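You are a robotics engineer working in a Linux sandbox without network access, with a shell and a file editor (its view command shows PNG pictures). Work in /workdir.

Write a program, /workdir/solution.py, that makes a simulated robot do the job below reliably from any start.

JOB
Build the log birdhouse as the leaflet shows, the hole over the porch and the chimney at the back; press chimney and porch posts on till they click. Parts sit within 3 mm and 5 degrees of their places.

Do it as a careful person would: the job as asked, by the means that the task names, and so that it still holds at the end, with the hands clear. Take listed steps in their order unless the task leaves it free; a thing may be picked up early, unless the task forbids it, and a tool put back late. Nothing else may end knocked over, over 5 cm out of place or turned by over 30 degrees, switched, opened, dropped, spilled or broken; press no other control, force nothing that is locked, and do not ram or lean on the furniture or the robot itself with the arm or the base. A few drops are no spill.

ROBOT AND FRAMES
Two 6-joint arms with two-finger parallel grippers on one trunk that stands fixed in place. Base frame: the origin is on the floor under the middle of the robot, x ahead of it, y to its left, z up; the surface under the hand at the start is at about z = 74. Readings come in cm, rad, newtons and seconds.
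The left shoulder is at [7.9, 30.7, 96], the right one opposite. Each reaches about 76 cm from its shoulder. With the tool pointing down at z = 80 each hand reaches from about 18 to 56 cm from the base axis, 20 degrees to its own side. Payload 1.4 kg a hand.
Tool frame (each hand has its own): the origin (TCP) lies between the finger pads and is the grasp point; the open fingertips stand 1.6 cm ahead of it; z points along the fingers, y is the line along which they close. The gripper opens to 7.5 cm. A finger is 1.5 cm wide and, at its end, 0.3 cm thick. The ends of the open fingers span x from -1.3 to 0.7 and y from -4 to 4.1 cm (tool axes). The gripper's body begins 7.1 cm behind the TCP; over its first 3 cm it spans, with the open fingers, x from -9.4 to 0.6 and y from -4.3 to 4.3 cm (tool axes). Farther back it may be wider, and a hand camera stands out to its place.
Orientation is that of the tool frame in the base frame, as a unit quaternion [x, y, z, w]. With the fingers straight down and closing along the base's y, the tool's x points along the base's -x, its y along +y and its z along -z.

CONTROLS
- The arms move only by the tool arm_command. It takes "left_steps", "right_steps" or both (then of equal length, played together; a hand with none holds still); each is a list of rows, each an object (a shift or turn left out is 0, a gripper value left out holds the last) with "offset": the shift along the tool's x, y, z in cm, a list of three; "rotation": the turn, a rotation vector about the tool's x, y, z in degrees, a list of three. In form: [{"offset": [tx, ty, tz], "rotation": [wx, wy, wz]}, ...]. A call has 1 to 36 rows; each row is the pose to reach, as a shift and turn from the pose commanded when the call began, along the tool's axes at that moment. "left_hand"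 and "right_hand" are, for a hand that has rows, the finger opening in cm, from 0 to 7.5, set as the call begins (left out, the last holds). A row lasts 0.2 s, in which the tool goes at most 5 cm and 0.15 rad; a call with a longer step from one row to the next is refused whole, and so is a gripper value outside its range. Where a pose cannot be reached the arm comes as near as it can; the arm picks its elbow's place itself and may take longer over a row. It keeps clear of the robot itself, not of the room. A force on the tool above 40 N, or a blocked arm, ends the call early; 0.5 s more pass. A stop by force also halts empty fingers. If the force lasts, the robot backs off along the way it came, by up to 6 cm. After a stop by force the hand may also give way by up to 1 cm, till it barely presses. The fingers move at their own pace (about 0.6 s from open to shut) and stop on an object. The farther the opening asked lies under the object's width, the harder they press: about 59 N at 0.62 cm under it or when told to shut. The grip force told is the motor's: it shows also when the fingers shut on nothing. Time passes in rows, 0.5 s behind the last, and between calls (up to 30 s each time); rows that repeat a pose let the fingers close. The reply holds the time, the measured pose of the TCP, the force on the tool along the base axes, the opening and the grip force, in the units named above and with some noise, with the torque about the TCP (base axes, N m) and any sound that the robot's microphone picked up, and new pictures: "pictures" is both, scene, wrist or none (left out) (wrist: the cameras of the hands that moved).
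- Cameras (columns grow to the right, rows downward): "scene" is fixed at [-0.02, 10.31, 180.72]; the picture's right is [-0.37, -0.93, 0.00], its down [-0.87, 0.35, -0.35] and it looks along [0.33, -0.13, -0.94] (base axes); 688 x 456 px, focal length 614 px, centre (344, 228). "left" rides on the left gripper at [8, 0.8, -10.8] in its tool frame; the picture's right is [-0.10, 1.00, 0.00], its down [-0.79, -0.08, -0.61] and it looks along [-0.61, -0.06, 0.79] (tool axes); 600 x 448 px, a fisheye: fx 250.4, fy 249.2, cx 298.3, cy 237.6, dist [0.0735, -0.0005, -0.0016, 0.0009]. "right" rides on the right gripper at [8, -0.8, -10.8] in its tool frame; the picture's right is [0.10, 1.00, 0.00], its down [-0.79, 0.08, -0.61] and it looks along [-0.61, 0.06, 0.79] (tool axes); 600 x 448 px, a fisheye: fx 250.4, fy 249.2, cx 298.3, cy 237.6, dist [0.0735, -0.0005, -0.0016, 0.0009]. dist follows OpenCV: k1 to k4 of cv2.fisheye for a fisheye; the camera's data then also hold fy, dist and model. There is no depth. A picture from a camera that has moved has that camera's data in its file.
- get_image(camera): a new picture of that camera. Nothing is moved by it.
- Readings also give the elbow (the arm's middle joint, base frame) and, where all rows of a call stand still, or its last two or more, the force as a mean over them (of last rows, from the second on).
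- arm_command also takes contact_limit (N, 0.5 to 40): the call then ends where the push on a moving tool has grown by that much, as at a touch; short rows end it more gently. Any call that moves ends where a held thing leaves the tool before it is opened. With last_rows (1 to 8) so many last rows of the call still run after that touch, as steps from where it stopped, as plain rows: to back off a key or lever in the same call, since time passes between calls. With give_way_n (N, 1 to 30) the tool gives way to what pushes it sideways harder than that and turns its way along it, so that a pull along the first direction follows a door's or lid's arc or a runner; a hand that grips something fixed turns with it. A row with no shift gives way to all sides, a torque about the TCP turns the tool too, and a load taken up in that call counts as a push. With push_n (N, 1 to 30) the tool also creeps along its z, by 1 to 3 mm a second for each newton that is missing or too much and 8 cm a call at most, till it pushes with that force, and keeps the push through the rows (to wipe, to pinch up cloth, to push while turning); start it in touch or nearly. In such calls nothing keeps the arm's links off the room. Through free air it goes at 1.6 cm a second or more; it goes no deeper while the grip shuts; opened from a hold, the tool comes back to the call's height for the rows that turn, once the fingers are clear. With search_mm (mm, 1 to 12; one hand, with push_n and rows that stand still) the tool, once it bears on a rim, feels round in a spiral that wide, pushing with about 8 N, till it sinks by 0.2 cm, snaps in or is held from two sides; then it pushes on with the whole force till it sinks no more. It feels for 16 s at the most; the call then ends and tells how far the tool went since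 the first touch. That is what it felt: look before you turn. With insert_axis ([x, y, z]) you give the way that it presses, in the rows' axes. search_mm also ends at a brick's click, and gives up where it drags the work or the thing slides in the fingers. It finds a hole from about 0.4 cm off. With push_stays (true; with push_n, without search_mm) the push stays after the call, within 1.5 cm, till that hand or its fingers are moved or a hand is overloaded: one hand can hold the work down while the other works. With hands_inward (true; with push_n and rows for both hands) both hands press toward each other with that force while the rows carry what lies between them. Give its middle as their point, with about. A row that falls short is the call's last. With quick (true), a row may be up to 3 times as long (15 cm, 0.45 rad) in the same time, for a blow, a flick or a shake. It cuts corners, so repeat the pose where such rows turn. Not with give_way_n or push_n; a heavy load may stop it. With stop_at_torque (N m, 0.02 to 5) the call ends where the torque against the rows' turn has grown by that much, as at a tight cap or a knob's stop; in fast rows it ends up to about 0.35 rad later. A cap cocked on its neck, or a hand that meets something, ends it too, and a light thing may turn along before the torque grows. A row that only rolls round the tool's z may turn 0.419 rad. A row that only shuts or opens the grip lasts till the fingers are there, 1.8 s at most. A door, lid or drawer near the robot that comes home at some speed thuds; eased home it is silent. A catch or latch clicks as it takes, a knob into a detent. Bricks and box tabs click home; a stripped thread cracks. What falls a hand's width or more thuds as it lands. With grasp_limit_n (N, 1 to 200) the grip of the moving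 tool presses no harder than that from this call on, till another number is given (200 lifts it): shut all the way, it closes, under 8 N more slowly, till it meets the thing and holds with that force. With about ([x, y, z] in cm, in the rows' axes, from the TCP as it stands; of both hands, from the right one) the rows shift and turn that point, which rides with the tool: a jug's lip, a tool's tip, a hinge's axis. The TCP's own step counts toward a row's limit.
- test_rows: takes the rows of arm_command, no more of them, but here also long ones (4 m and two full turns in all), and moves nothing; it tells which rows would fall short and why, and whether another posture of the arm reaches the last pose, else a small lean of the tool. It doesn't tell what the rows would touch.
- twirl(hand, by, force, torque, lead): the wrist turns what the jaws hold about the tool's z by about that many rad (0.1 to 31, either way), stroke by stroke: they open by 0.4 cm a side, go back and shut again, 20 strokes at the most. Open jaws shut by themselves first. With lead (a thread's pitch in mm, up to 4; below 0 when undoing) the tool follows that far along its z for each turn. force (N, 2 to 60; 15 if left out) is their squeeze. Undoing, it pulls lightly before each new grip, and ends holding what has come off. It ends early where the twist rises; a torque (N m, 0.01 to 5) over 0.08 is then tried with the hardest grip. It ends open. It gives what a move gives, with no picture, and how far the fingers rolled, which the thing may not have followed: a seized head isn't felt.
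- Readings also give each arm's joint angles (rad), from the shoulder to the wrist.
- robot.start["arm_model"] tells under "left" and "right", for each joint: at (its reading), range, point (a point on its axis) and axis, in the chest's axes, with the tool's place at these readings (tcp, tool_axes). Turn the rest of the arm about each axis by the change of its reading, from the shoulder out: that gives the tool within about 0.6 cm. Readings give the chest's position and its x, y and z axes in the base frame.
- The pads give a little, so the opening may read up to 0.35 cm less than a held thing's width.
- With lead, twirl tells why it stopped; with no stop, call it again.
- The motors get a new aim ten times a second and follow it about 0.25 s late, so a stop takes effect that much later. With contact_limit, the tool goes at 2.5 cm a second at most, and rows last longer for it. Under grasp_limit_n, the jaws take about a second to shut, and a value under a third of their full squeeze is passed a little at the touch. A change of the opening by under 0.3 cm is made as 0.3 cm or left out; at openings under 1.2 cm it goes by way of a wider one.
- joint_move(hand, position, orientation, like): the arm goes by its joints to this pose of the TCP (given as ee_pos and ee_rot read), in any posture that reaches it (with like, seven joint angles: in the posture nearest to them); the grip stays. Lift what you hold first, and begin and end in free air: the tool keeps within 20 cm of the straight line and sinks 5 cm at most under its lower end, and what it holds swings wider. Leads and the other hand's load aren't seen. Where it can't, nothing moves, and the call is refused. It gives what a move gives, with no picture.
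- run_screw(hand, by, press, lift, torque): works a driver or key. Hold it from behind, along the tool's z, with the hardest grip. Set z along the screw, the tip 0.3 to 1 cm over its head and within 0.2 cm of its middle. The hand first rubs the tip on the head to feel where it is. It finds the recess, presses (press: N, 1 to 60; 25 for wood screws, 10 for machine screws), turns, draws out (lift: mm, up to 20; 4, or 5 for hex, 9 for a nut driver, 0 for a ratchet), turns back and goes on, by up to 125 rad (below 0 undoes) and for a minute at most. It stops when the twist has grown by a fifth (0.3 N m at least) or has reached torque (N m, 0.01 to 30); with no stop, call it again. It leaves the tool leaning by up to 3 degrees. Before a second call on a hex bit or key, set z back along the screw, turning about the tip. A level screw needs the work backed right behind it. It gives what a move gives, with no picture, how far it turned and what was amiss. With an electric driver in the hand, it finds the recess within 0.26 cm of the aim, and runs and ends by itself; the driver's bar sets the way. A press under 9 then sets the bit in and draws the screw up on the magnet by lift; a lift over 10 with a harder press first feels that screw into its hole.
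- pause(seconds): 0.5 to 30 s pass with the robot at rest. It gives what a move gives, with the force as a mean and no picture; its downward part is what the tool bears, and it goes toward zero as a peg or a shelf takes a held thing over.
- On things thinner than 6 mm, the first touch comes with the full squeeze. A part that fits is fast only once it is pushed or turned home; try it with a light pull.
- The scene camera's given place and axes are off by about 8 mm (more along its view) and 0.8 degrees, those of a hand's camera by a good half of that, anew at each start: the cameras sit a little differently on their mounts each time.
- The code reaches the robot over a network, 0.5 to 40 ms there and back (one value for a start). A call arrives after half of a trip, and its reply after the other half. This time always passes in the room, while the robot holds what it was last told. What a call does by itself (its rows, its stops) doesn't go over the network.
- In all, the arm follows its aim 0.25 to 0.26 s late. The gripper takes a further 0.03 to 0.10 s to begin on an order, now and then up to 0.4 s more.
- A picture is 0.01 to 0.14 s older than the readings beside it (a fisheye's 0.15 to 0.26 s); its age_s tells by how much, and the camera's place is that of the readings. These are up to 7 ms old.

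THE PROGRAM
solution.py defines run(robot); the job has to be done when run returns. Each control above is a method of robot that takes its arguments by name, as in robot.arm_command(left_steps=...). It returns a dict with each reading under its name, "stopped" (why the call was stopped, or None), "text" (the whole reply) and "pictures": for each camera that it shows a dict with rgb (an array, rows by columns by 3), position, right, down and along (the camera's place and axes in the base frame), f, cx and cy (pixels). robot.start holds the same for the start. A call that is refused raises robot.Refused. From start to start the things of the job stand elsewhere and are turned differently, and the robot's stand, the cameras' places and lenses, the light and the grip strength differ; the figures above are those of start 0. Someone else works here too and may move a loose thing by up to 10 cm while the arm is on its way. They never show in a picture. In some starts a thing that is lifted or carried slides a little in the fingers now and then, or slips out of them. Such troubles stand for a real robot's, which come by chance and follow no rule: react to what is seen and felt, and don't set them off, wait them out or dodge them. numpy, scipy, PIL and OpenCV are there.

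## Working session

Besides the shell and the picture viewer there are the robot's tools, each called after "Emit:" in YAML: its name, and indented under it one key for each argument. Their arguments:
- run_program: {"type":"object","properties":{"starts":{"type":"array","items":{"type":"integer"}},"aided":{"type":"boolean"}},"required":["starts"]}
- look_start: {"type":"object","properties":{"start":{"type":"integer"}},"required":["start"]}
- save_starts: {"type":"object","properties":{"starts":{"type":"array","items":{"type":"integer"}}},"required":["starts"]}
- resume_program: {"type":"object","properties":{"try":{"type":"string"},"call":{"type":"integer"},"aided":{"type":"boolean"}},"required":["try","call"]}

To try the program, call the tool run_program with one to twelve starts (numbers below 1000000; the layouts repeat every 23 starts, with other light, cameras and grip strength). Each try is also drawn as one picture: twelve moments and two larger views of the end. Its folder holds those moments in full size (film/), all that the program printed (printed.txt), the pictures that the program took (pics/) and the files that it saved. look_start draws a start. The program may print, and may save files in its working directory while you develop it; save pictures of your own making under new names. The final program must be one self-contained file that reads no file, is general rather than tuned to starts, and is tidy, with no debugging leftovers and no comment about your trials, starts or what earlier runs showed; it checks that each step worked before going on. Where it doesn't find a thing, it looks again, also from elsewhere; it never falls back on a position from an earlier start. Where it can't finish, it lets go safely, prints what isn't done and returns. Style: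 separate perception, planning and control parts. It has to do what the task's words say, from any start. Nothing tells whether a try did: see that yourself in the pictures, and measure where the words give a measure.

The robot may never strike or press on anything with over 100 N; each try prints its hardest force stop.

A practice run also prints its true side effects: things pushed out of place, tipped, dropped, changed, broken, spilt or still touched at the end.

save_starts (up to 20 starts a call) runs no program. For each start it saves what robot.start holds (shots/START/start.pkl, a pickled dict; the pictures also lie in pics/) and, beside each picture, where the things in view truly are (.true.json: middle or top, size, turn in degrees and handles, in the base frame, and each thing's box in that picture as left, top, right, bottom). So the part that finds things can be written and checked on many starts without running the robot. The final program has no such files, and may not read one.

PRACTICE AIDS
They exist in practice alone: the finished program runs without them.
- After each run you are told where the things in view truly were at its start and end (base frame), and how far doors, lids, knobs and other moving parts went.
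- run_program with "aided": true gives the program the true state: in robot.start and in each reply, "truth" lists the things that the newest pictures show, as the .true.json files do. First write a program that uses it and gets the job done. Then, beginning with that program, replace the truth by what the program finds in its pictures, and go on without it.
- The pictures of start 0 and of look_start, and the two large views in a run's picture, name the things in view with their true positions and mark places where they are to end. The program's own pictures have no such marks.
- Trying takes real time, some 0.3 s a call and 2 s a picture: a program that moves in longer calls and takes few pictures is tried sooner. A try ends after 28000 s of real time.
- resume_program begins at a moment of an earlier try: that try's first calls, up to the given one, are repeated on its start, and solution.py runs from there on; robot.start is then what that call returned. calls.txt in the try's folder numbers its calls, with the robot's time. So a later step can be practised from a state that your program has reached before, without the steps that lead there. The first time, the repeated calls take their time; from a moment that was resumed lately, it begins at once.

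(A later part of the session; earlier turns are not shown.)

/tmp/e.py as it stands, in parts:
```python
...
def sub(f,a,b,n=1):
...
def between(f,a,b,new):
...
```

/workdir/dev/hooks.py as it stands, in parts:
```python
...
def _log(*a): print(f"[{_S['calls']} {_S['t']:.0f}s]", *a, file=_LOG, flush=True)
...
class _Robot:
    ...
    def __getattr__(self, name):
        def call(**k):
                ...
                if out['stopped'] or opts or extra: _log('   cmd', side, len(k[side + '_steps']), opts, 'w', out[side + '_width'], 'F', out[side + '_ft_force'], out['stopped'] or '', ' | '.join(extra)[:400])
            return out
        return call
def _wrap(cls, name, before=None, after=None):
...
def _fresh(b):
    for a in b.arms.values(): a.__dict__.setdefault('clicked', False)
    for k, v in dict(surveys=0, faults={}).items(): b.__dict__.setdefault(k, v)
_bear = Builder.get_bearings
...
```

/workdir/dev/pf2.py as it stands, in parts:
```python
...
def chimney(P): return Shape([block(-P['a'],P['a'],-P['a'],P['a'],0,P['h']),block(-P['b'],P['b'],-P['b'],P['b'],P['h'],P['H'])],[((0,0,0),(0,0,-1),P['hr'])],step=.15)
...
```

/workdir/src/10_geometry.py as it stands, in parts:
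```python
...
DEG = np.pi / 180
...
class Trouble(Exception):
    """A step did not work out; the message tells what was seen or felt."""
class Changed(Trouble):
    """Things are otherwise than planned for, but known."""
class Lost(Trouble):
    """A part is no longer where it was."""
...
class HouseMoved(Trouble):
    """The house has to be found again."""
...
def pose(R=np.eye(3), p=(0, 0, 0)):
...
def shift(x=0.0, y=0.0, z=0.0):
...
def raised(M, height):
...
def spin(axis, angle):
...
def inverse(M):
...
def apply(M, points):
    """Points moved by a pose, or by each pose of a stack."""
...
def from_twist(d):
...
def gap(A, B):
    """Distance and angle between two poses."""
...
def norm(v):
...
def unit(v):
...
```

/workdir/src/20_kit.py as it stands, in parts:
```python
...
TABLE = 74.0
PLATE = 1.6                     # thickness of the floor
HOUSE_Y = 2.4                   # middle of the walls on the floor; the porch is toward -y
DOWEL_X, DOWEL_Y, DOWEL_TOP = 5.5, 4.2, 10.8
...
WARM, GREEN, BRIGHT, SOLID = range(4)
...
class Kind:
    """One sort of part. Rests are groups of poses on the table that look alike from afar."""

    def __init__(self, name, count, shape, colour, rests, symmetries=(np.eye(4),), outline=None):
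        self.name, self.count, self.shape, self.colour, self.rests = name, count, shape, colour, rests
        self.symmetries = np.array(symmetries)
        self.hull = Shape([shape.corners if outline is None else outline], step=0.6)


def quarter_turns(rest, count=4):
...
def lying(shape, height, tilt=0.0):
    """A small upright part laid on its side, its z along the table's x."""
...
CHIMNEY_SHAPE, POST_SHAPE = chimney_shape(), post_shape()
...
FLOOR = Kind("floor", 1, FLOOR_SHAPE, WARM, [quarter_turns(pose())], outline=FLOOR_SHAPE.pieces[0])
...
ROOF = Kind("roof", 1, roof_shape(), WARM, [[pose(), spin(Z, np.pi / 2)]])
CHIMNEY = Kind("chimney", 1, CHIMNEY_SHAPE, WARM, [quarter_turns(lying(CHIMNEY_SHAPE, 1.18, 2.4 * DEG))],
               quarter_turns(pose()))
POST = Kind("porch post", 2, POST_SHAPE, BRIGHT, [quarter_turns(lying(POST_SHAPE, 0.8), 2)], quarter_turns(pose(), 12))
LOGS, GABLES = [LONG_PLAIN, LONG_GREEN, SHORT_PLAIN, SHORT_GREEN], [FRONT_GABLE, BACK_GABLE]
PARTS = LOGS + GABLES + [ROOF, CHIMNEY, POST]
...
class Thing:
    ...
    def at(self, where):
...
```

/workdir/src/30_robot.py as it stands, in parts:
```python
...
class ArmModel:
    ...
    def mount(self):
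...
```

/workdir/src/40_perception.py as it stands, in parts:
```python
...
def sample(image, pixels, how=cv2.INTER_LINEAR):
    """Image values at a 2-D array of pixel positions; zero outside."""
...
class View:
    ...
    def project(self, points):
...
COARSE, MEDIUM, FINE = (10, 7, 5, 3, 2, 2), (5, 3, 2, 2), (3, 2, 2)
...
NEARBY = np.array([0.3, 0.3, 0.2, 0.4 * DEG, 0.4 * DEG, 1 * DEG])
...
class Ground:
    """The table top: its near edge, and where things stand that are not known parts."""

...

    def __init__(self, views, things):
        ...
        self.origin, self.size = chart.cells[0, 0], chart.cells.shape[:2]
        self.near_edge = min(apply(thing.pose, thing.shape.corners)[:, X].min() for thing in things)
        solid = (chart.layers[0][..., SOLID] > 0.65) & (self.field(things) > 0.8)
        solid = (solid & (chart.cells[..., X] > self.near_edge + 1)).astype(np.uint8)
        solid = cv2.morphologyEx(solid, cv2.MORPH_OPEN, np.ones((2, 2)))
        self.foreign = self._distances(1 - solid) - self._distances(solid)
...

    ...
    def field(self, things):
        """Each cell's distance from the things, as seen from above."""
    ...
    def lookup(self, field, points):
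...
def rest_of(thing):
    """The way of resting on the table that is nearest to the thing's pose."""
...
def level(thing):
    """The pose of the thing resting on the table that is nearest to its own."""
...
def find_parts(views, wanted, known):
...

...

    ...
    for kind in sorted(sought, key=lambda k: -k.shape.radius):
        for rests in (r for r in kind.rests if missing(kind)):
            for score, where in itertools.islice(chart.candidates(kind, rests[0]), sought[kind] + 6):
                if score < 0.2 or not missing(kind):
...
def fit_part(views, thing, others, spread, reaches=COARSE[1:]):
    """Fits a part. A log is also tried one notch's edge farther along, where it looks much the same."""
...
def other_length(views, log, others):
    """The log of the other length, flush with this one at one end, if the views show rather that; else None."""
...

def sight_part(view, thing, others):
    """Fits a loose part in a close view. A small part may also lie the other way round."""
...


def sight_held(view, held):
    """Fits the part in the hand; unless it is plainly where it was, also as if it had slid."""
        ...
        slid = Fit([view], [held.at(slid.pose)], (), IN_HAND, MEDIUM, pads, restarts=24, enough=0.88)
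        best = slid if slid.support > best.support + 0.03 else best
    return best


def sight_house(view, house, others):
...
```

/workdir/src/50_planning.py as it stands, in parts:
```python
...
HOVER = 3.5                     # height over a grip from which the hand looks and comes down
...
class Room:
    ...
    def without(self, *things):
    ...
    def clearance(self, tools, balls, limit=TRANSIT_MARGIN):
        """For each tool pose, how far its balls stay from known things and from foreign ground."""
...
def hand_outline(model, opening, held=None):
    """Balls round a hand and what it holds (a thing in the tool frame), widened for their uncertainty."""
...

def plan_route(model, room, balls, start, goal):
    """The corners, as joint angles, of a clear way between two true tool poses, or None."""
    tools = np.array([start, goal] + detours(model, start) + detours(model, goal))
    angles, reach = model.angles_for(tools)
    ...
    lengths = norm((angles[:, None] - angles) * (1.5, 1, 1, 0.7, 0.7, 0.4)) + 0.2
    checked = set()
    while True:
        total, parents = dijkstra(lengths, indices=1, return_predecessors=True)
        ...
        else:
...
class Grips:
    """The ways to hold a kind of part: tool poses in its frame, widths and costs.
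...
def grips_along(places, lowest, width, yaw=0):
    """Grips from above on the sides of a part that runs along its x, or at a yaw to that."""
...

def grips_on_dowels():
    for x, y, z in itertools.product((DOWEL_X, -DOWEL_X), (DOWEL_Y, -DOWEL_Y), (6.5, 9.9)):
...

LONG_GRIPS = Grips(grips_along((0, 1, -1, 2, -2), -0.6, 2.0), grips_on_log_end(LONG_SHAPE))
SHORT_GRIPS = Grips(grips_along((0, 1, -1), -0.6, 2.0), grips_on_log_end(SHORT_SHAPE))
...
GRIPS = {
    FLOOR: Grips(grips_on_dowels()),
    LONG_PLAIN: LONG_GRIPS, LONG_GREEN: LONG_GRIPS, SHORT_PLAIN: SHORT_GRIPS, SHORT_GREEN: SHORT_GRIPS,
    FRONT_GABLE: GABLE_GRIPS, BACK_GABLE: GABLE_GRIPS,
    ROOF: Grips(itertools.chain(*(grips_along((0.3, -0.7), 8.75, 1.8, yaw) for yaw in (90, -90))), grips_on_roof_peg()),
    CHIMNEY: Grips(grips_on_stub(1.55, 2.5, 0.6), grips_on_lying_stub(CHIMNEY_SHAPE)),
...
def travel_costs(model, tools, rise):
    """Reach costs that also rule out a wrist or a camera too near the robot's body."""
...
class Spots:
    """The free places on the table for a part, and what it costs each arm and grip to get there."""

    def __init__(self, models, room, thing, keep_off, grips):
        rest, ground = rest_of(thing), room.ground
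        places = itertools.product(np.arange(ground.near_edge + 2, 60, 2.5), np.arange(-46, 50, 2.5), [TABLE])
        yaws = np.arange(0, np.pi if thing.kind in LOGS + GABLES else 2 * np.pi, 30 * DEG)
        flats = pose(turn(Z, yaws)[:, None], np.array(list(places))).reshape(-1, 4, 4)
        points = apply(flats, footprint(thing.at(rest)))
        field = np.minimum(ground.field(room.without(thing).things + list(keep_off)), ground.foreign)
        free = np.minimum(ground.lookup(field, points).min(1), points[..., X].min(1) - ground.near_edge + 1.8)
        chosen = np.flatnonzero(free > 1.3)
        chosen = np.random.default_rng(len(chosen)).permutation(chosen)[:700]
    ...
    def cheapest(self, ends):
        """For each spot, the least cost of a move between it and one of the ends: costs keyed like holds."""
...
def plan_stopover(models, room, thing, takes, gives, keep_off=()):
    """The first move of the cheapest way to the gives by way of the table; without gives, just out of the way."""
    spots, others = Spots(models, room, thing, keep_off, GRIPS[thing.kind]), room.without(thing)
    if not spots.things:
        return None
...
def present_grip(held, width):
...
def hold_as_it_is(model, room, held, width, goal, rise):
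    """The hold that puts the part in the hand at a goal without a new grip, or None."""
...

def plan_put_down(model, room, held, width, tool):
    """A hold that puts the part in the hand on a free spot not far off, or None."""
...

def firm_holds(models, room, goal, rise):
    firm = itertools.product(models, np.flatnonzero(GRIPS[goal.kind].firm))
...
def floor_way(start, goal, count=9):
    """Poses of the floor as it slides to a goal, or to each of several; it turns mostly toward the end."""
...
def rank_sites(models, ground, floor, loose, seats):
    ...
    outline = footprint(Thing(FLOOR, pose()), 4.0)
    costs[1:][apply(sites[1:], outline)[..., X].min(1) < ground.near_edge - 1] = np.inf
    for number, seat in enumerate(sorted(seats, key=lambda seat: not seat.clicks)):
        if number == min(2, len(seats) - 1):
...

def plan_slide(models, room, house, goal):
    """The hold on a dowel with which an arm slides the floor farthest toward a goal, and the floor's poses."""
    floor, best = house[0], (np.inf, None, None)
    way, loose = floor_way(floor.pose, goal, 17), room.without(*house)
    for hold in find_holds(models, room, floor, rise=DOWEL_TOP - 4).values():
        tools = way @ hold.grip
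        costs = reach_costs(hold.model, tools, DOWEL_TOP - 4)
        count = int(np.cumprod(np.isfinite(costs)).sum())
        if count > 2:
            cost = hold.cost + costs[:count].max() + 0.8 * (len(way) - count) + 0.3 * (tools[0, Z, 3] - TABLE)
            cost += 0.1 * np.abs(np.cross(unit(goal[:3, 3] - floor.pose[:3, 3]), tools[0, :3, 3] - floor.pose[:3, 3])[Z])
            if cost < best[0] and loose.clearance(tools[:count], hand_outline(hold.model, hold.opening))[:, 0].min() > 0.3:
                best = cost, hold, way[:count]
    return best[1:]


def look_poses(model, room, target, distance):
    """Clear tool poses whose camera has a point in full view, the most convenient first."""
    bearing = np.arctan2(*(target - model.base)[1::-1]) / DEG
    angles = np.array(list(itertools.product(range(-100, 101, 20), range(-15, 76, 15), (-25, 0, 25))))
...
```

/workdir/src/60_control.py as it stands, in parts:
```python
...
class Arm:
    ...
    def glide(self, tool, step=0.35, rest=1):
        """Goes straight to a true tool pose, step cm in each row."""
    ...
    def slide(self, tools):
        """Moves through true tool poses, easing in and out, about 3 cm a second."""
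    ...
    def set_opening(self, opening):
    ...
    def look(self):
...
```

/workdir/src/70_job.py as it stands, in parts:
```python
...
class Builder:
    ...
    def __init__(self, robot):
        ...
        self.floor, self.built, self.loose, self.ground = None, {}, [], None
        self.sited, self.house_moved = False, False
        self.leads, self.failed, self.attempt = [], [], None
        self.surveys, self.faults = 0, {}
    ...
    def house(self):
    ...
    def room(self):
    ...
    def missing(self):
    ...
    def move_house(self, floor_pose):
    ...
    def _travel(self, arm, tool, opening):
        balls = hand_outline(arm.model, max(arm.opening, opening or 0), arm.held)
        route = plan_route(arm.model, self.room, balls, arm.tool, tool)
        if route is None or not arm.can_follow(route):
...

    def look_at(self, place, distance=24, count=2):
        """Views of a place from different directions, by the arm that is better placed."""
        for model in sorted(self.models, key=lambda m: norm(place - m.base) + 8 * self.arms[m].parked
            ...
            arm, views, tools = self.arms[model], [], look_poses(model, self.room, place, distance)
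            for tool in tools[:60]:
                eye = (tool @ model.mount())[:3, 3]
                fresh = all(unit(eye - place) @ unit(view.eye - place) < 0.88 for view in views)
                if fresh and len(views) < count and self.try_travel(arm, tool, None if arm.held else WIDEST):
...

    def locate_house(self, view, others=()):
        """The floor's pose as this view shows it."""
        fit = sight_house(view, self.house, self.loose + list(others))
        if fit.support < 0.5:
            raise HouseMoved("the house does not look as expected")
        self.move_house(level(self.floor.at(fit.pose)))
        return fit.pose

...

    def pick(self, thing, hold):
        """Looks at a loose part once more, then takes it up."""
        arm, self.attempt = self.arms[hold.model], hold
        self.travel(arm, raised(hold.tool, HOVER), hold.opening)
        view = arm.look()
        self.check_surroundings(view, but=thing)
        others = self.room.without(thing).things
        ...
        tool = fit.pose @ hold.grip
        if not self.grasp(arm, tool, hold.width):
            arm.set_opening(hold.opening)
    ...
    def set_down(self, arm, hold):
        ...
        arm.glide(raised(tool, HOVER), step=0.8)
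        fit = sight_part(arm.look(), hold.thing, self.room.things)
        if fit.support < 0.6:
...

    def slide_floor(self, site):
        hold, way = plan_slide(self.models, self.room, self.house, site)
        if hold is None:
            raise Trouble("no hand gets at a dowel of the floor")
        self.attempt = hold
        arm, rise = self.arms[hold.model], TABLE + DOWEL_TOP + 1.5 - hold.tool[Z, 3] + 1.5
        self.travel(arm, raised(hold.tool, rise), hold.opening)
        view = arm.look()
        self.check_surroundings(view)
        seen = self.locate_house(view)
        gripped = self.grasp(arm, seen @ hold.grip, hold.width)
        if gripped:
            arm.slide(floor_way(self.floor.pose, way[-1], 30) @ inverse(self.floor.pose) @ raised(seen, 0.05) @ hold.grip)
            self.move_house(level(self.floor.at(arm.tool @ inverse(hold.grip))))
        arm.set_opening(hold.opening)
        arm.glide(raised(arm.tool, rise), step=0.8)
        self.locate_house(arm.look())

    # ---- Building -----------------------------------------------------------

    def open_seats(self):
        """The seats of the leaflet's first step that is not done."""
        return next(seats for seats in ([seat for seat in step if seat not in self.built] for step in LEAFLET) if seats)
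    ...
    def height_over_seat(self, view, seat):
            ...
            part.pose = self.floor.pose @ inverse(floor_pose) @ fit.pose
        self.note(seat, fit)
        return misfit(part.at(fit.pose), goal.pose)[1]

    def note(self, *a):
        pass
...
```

View /tmp/m1.png

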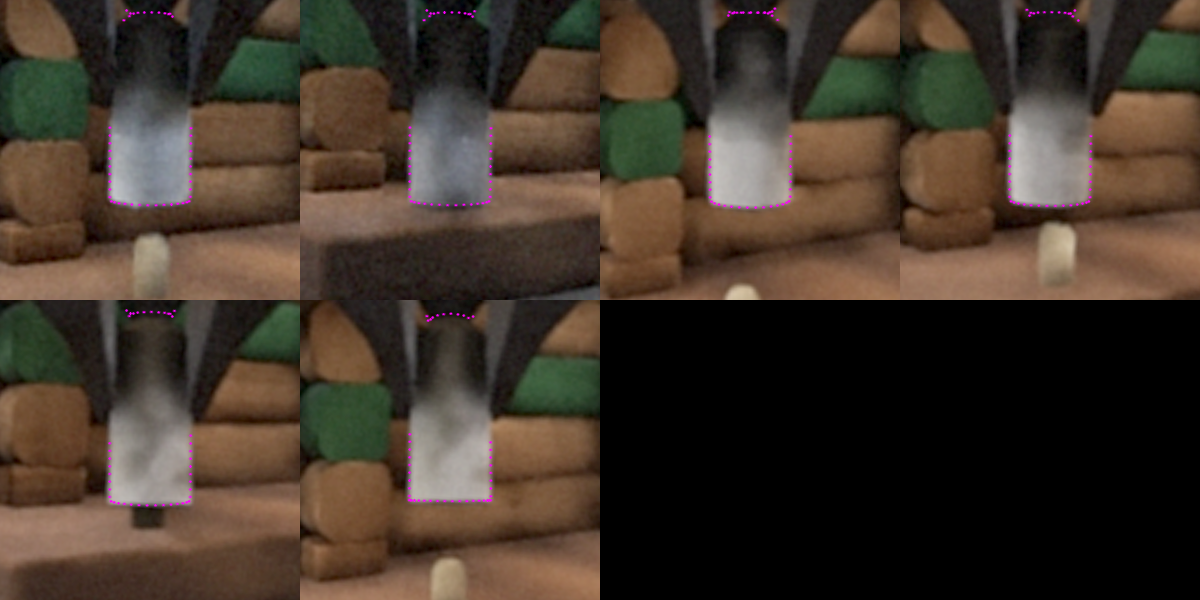

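```bash
cd /workdir && cat /tmp/e.py && rm -rf /tmp/src_v3 && cp -r src /tmp/src_v3 && cat > /tmp/p.py <<'E'
from e import *
# ---- kit
sub(K,'''    """One sort of part. Rests are groups of poses on the table that look alike from afar."""
''','''    """One sort of part.

    Rests are groups of poses on the table that look alike from afar; the kit is laid out in the first.
    """
''')
sub(K,'''CHIMNEY = Kind("chimney", 1, CHIMNEY_SHAPE, WARM, [quarter_turns(lying(CHIMNEY_SHAPE, 1.18, 2.4 * DEG))],
               quarter_turns(pose()))
POST = Kind("porch post", 2, POST_SHAPE, BRIGHT, [quarter_turns(lying(POST_SHAPE, 0.8), 2)], quarter_turns(pose(), 12))
''','''CHIMNEY = Kind("chimney", 1, CHIMNEY_SHAPE, WARM, [quarter_turns(lying(CHIMNEY_SHAPE, 1.18, 2.4 * DEG)), [pose()]],
               quarter_turns(pose()))
POST = Kind("porch post", 2, POST_SHAPE, BRIGHT, [quarter_turns(lying(POST_SHAPE, 0.8), 2), [pose()]],
            quarter_turns(pose(), 12))
''')
# ---- perception
sub(P,'''    """The table top: its near edge, and where things stand that are not known parts."""''',
'''    """The table top: how far it surely reaches toward the robot, and where things stand that are not known parts."""''')
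sub(P,'''        self.near_edge = min(apply(thing.pose, thing.shape.corners)[:, X].min() for thing in things)
        solid = (chart.layers[0][..., SOLID] > 0.65) & (self.field(things) > 0.8)
        solid = (solid & (chart.cells[..., X] > self.near_edge + 1)).astype(np.uint8)
''','''        feet = np.vstack([apply(thing.pose, thing.shape.corners) for thing in things])[:, :2]
        sides = ConvexHull(np.vstack([feet, feet + (40, 0)])).equations
        self.inside = -(chart.cells @ sides[:, :2].T + sides[:, 2]).max(-1)
        solid = (chart.layers[0][..., SOLID] > 0.65) & (self.field(things) > 0.8)
        solid = (solid & (chart.cells[..., X] > feet[:, X].min() + 1)).astype(np.uint8)
''')
sub(P,'''        for rests in (r for r in kind.rests if missing(kind)):
''','''        for rests in (r for r in kind.rests[:1] if missing(kind)):
''')
between(P,'def sight_part(','def sight_held(','''def turned_about_middle(thing, angle):
    """The thing, turned about the vertical where it lies."""
    return thing.at(pose(p=thing.middle) @ spin(Z, angle) @ pose(p=-thing.middle) @ thing.pose)


def end_on(eye, thing):
    """Whether a chimney or post shows one of its ends to an eye, rather than its side."""
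    return abs(unit(eye - thing.middle) @ thing.pose[:3, Z]) > 0.55


def wrong_way_round(view, chimney):
    """Whether the end of a chimney that a view shows belies its pose: the cap is grey, the foot brick red."""
    cap_shown = (view.eye - chimney.middle) @ chimney.pose[:3, Z] > 0
    end = [(x, y, cap_shown * chimney.shape.high[Z]) for x, y in itertools.product((-0.55, 0, 0.55), repeat=2)]
    side = apply(chimney.pose, np.outer(np.linspace(1, 2.6, 9), (0, 0, 1))) + (0, 0, 1)
    tones = sample(view.tones, view.project(np.array([apply(chimney.pose, np.array(end)), side])))
    end_red, side_red = (tones[..., 1] / (tones[..., 0] + 15)).mean(1)
    return (end_red > side_red) == cap_shown


def sight_part(view, thing, others):
    """Fits a loose part in a close view.

    A small part may also have turned, or lie the other way round; that shows on a post's side and a chimney's end.
    """
    def fit(guess):
        return fit_part([view], guess, others, NEARBY * (2, 2, 0.8, 1, 1, 4), COARSE)

    best = fit(thing)
    if thing.kind not in (CHIMNEY, POST) or thing.pose[Z, Z] > 0.7:
        return best
    for angle in np.array([18, -18, 35, -35]) * DEG if best.support < 0.7 else ():
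        best = max(best, fit(turned_about_middle(thing, angle)), key=lambda f: f.support)
    seen = thing.at(best.pose)
    other_way = fit(turned_about_middle(seen, np.pi))
    if thing.kind is POST:
        flipped = not end_on(view.eye, seen) and other_way.support > best.support
    else:
        flipped = end_on(view.eye, seen) and wrong_way_round(view, seen)
    return other_way if flipped else best


''')
sub(P,'''        best = slid if slid.support > best.support + 0.03 else best''','''        best = slid if slid.support > best.support + 0.03 + 7 / (best.count + 1) else best''')
# ---- planning
between(L,'def grips_on_dowels','LONG_GRIPS =','''def grips_on_sills():
    for x, yaw in itertools.product((DOWEL_X, -DOWEL_X), (90, -90)):
        for tool, width, cost in grips_along((-0.7, 0, 0.7, 1.4, 2.1), 0.12, 2.0, yaw):
            yield shift(x, HOUSE_Y, PLATE) @ tool, width, cost


''')
sub(L,'Grips(grips_on_dowels())','Grips(grips_on_sills())')
sub(L,'''    """The free places on the table for a part, and what it costs each arm and grip to get there."""

    def __init__(self, models, room, thing, keep_off, grips):
        rest, ground = rest_of(thing), room.ground
        places = itertools.product(np.arange(ground.near_edge + 2, 60, 2.5), np.arange(-46, 50, 2.5), [TABLE])
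        yaws = np.arange(0, np.pi if thing.kind in LOGS + GABLES else 2 * np.pi, 30 * DEG)
''','''    """The free places on the table for a part in one rest, and what it costs each arm and grip to get there."""

    def __init__(self, models, room, thing, rest, keep_off, grips):
        ground = room.ground
        places = itertools.product(np.arange(22, 60, 2.5), np.arange(-46, 50, 2.5), [TABLE])
        yaws = np.arange(0, np.pi if thing.kind in LOGS + GABLES else 2 * np.pi, 30 * DEG)
''')
sub(L,'''        free = np.minimum(ground.lookup(field, points).min(1), points[..., X].min(1) - ground.near_edge + 1.8)
''','''        free = ground.lookup(np.minimum(field, ground.inside + (0 if thing.kind is POST else 1)), points).min(1)
''')
sub(L,'''    spots, others = Spots(models, room, thing, keep_off, GRIPS[thing.kind]), room.without(thing)
''','''    spots, others = Spots(models, room, thing, rest_of(thing), keep_off, GRIPS[thing.kind]), room.without(thing)
''')
between(L,'def plan_put_down','def firm_holds','''def releases(held):
    """Poses over the table from which the part in the hand comes to rest when let go; the gentlest first.

    Where the hand can't lean far enough, the part is left to tip over the last bit.
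    """
    def fingers(rest):
        return (rest @ inverse(held.pose))[:3, Z]

    rests = [min(group[0] @ held.kind.symmetries, key=lambda rest: fingers(rest)[Z]) for group in held.kind.rests]
    yield from sorted(rests, key=lambda rest: fingers(rest)[Z])
    for tilt, drop in ((12 * DEG, 0.3), (24 * DEG, 0.3), (24 * DEG, 0.8)) if held.kind not in GABLES else ():
        tilted = from_twist(np.r_[0, 0, 0, tilt * unit(np.cross(fingers(rests[0]), (0, 0, -1)))]) @ rests[0]
        yield raised(tilted, drop - apply(tilted, held.shape.corners)[:, Z].min())


def plan_put_down(model, room, held, width, tool):
    """A hold that puts the part in the hand on a free spot not far off, or None."""
    for rest in releases(held):
        spots = Spots([model], room, held, rest, (), present_grip(held, width))
        costs = spots.cheapest({(model, 0): 0.0}) + [0.03 * norm(spot.middle - tool[:3, 3]) for spot in spots.things]
        order = np.argsort(costs)[:min(np.isfinite(costs).sum(), 60)]
        holds = (hold_as_it_is(model, room, held, width, spots.things[index], HOVER) for index in order)
        best = min(itertools.islice(filter(None, holds), 6), key=lambda hold: hold.cost, default=None)
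        if best:
            return best
    return None


''')
sub(L,'''    costs[1:][apply(sites[1:], outline)[..., X].min(1) < ground.near_edge - 1] = np.inf
''','''    costs[1:][ground.lookup(ground.inside, apply(sites[1:], outline)).min(1) < -1] = np.inf
''')
between(L,'def plan_slide','def look_poses','''def plan_slide(models, room, house, goal):
    """The hold on a sill or a top log with which an arm slides the floor farthest toward a goal, and the floor's way."""
    floor, best = house[0], (np.inf, None, None)
    way, loose = floor_way(floor.pose, goal, 17), room.without(*house)
    for thing in (thing for thing in house[-2:] if thing.kind in LOGS + [FLOOR]):
        rise = TABLE + DOWEL_TOP - thing.pose[Z, 3] - (PLATE if thing is floor else 0) + 0.5
        for (_, index), hold in firm_holds(models, room.without(thing), thing, rise).items():
            tools = way @ inverse(floor.pose) @ hold.tool
            costs = travel_costs(hold.model, tools, rise)
            count = int(np.cumprod(np.isfinite(costs)).sum())
            if count < 3:
                continue
            cost = hold.cost + GRIPS[thing.kind].costs[index] + costs[:count].max() + 0.8 * (len(way) - count)
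            if cost < best[0] and loose.clearance(tools[:count], hand_outline(hold.model, hold.opening))[:, 0].min() > 0.3:
                best = cost, hold, way[:count]
    return best[1:]


''')
sub(L,'''def plan_route(model, room, balls, start, goal):
    """The corners, as joint angles, of a clear way between two true tool poses, or None."""
''','''def plan_route(model, room, balls, start, goal, loaded=False):
    """The corners, as joint angles, of a clear way between two true tool poses, or None.

    A loaded hand would rather stay over the table.
    """
''')
sub(L,'''    checked = set()
    while True:''','''    if loaded:
        beyond = np.maximum(2 - room.ground.lookup(room.ground.inside, tools[usable, :3, 3]), 0)
        lengths += 0.3 * (beyond + beyond[:, None])
    checked = set()
    while True:''')
# ---- job
sub(J,'''        route = plan_route(arm.model, self.room, balls, arm.tool, tool)''','''        route = plan_route(arm.model, self.room, balls, arm.tool, tool, loaded=bool(arm.held))''')
sub(J,'''    def look_at(self, place, distance=24, count=2):
        """Views of a place from different directions, by the arm that is better placed."""''','''    def look_at(self, place, distance=24, count=2, suits=lambda eye: True):
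        """Views of a place from different directions, by the arm that is better placed."""''')
sub(J,'''            for tool in tools[:60]:
                eye = (tool @ model.mount())[:3, 3]
                fresh =''','''            eyes = [(tool @ model.mount())[:3, 3] for tool in tools]
            for tool, eye in [(tool, eye) for tool, eye in zip(tools, eyes) if suits(eye)][:60]:
                fresh =''')
sub(J,'''    def locate_house(self, view, others=()):
        """The floor's pose as this view shows it."""
        fit = sight_house(view, self.house, self.loose + list(others))
        if fit.support < 0.5:
            raise HouseMoved("the house does not look as expected")
''','''    def locate_house(self, view, others=()):
        """The floor's pose as this view shows it; less proof will do if the house has only just been seen."""
        fit = sight_house(view, self.house, self.loose + list(others))
        if fit.support < (0.33 if self.house_seen else 0.5):
            raise HouseMoved("the house does not look as expected")
        self.house_seen = True
''')
sub(J,'''                    self.house_moved = False
''','''                    self.house_moved, self.house_seen = False, True
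''')
sub(J,'''        self.sited, self.house_moved = False, False''','''        self.sited, self.house_moved, self.house_seen = False, False, False''')
sub(J,'''        arm, self.attempt = self.arms[hold.model], hold
        self.travel(arm, raised(hold.tool, HOVER), hold.opening)
''','''        arm, self.attempt, self.house_seen = self.arms[hold.model], hold, False
        if thing.kind is CHIMNEY and not end_on((raised(hold.tool, HOVER) @ arm.model.mount())[:3, 3], thing):
            for view in self.look_at(thing.middle, 19, 1, lambda eye: end_on(eye + (0, 0, 4), thing)):
                self.see_loose(view, thing, hold)
        self.travel(arm, raised(hold.tool, HOVER), hold.opening)
''')
between(J,'''        view = arm.look()
        self.check_surroundings(view, but=thing)''','''        if not self.grasp(arm, tool, hold.width):''','''        tool = self.see_loose(arm.look(), thing, hold) @ hold.grip
''')
sub(J,'''    def pick(self, thing, hold):''','''    def see_loose(self, view, thing, hold):
        """The pose of a loose part as this view shows it, if the hold planned for it still suits."""
        self.check_surroundings(view, but=thing)
        others = self.room.without(thing).things
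        fit = sight_part(view, hold.thing, others)
        if fit.support < 0.5:
            self.lose(thing)
        thing.pose = level(thing.at(fit.pose))
        if thing.kind in LOGS and fit.support < 0.9 and other_length([view], thing, others):
            self.lose(thing)
        distance, angle = gap(fit.pose, hold.thing.pose)
        if distance > 1.0 or angle > 8 * DEG:
            raise Changed(f"the {thing.kind.name} lies otherwise than planned for")
        return fit.pose

    def pick(self, thing, hold):''')
sub(J,'''        fit = sight_part(arm.look(), hold.thing, self.room.things)''','''        fit = sight_part(arm.look(), hold.thing.at(level(hold.thing)), self.room.things)''')
between(J,'    def slide_floor','    # ---- Building','''    def slide_floor(self, site):
        hold, way = plan_slide(self.models, self.room, self.house, site)
        if hold is None:
            raise Trouble("no hand can get hold of the floor")
        self.attempt, self.house_seen = hold, False
        arm, grip = self.arms[hold.model], inverse(self.floor.pose) @ hold.tool
        rise = TABLE + DOWEL_TOP + 2.5 - hold.tool[Z, 3]
        self.travel(arm, raised(hold.tool, rise), hold.opening)
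        view = arm.look()
        self.check_surroundings(view)
        seen = self.locate_house(view)
        if gap(seen, way[0])[0] > 1.5:
            raise Changed("the floor stands otherwise than planned for")
        if self.grasp(arm, seen @ grip, hold.width):
            arm.slide(floor_way(self.floor.pose, way[-1], 30) @ inverse(self.floor.pose) @ raised(seen, 0.15) @ grip)
            self.move_house(level(self.floor.at(arm.tool @ inverse(grip))))
        self.house_seen = False
        arm.set_opening(hold.opening)
        arm.glide(raised(arm.tool, rise), step=0.8)
        self.locate_house(arm.look())

''')
sub(J,'''        self.note(seat, fit)
''','''        self.note(seat, fit)
        if fit.support < 0.4:
            raise Lost(f"the {seat.kind.name} is not seen on its seat", self.built.pop(seat).middle)
''')
sub(H,'''            return out
        return call''','''            if name == 'test_rows' and 'fall short' in out['text']: _log('   TEST', out['text'][:500].replace('\\n', ' '), len(list(k.values())[0]))
            return out
        return call''')
sub(H,"dict(surveys=0, faults={})","dict(surveys=0, faults={}, house_seen=False)")
E
python3 /tmp/p.py && grep -n "near_edge" src/*.py dev/*.py | cut -c1-120; ./build dev; cat dev/dry.py | head -60
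```

```text
import sys
def sub(f,a,b,n=1):
    p='/workdir/'+f; s=open(p).read(); assert s.count(a)==n,(f,a[:60],s.count(a)); open(p,'w').write(s.replace(a,b))
def between(f,a,b,new):
    p='/workdir/'+f; s=open(p).read(); i=s.index(a); j=s.index(b,i); open(p,'w').write(s[:i]+new+s[j:])
G,K,R,P,L,C,J,H=['src/10_geometry.py','src/20_kit.py','src/30_robot.py','src/40_perception.py','src/50_planning.py','src/60_control.py','src/70_job.py','dev/hooks.py']
2744 solution.py
from cal import *
def dry(k):
    d,models,views,things=loadcal(RUNS[k]); M=list(models.values()); t0=time.process_time()
    floor=things[0]; loose=things[1:]; g=Ground(views,things); log=[]
    site,movers=choose_site(M,Room(things,g),[floor],SEATS); t1=time.process_time()
    if site is None: print(k,'NO SITE'); return topview(things,text=str(k))
    way=floor_way(floor.pose,site); orig=[t.at(t.pose) for t in things]
    for t in movers:
        room=Room([floor]+loose,g); mv=plan_stopover(M,room.with_(*house_before(last_seat(t.kind),site)),t,find_holds(M,room,t),{},[floor.at(w) for w in way])
        if mv is None: log.append('CLEAR-FAIL'); loose.remove(t); continue
        t.pose=mv.give.thing.pose; log.append('clr')
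    t2=time.process_time()
    for n in range(4):
        if gap(floor.pose,site)[0]<.5 and gap(floor.pose,site)[1]<.03: break
        h,w=plan_slide(M,Room([floor]+loose,g),[floor],site)
        if h is None: log.append('SLIDE-FAIL'); break
        log.append('slide%s%d'%(h.model.side[0],len(w))); floor.pose=w[-1]
    floor.pose=site; im=topview(orig,extra=[floor]+[t for t,o in zip(loose,orig[1:]) if gap(t.pose,o.pose)[0]>1],text=str(k)); built=[]
    for seat in SEATS:
        goal=seat.on(floor.pose); s=''
        for n in range(4):
            c=[t for t in loose if t.kind is seat.kind]
            if not c: s='-'; break
            mv,final=plan_delivery(M,Room([floor]+built+loose,g),c,goal,seat.entry+2)
            if mv is None: s+='FAIL'; loose.remove(c[0]); break
            s+=mv.take.model.side[0]
            if final: s+='%.0f'%mv.cost; loose.remove(mv.thing); break
            mv.thing.pose=mv.give.thing.pose
        else: s+='LOOP'
        built.append(goal); log.append(s)
    print(k,site[:2,3],round(yaw_of(site)),np.diff([t0,t1,t2,time.process_time()]).round(),' '.join(log),flush=True); return im
if __name__=='__main__':
    for k in sys.argv[1:]: cv2.imwrite(f'/tmp/dry{k}.png',dry(int(k)))
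```

```bash
cd /workdir && (timeout 560 ./py dry.py 0 1 2 3 4 5 6 7 > /tmp/o1 2>&1 & timeout 560 ./py dry.py 8 9 10 11 12 13 14 20 > /tmp/o2 2>&1; wait; cat /tmp/o1 /tmp/o2 | cut -c1-250)
```

```text
0 [ 40. -10.] 145 [ 8.  0. 11.] slider17 l1 l0 r0 r0 l1 r1 r0 r1 l1 r2 r0 lr0 r1 ll0 l1 ll1 r1 l4 l1 ll1
1 [44. -2.] -72 [7. 0. 9.] clr slider17 l1 l0 r0 r1 l1 l0 r0 r1 l1 l0 r0 r1 l1 l0 l1 l1 rr1 lr1 lr1 lr1
2 [ 42. -12.] -78 [23.  1.  7.] clr clr slider17 r1 r1 r0 r0 r1 l1 r0 r0 r1 l1 r0 r1 l1 l1 l1 l1 r1 lr0 l1 l4
3 [ 44. -14.] -82 [12.  1.  7.] clr slider17 r1 r1 r0 r0 r1 l1 r0 r0 r1 l1 r0 r1 l2 r4 l2 r3 rr1 l1 l0 l5
4 [46.  0.] -66 [7. 0. 9.] slidel17 l1 l0 r0 l1 l1 l0 r0 r2 l1 l1 r0 r1 l1 l2 l1 l1 rr1 lr1 lr1 ll1
5 [44. -8.] -70 [13.  1.  8.] CLEAR-FAIL clr slider17 r2 l1 r0 r0 l1 l1 r0 r1 l1 l1 r0 r0 l1 - l1 l1 rr1 lr0 l1 rl1
6 [50.  8.] -62 [7. 0. 8.] slidel17 l1 l0 r2 l1 l1 l0 r1 r2 l1 l0 r1 rl0 l1 l1 l1 l1 r2 r7 ll1 ll1
7 [50. -2.] -47 [15.  1.  8.] clr clr slider17 l1 l1 r3 r1 l1 l1 r1 r1 l1 l1 r3 r1 l1 l1 l2 l1 rr1 - lr0 lr1
8 [ 42. -10.] -75 [8. 1. 6.] clr clr slider17 r1 l1 r0 r0 r1 l1 r0 r0 l1 l2 r0 r1 l1 l1 - l1 rr1 l4 l1 -
9 [46. -4.] -67 [8. 0. 9.] slider17 l1 l0 r0 r1 l1 l1 r0 r1 l1 l1 r0 l1 l1 l1 l1 l1 rr1 lr0 lr1 lr1
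10 [48. -2.] -20 [10.  1.  8.] clr slider17 l0 l0 r2 r1 l0 l1 r3 r1 l0 l1 r3 r1 l0 l1 l1 l1 r1 lr1 rr1 -
11 [46. -2.] -39 [7. 1. 7.] clr slider17 l0 l0 r1 r0 l0 l0 r1 r0 l0 l0 r1 r0 l1 r1 l1 l1 r1 lr0 l2 l1
12 [44. -4.] -72 [8. 1. 7.] clr slider17 l1 l0 r0 r0 l1 l1 r1 r1 l1 l1 r0 r1 l1 l2 l1 l1 r1 l3 l1 lr1
13 [40. -8.] 147 [7. 0. 8.] clr CLEAR-FAIL slider17 l1 l1 r0 r0 l1 l1 r0 r0 l1 l1 r0 r0 l2 - l1 l1 rr1 - ll1 ll1
14 [46.  0.] -56 [8. 0. 8.] clr slider17 l0 l0 r1 l1 l1 l0 r1 r1 l0 l0 r1 rr1 l1 l0 l1 l1 r1 lr0 l1 lr1
20 [44. -2.] -77 [7. 0. 9.] slider17 l1 l0 r0 r1 l1 l0 r0 r1 l1 l1 r0 r1 l1 rl1 l1 l1 rr1 lr1 l2 lr1
```

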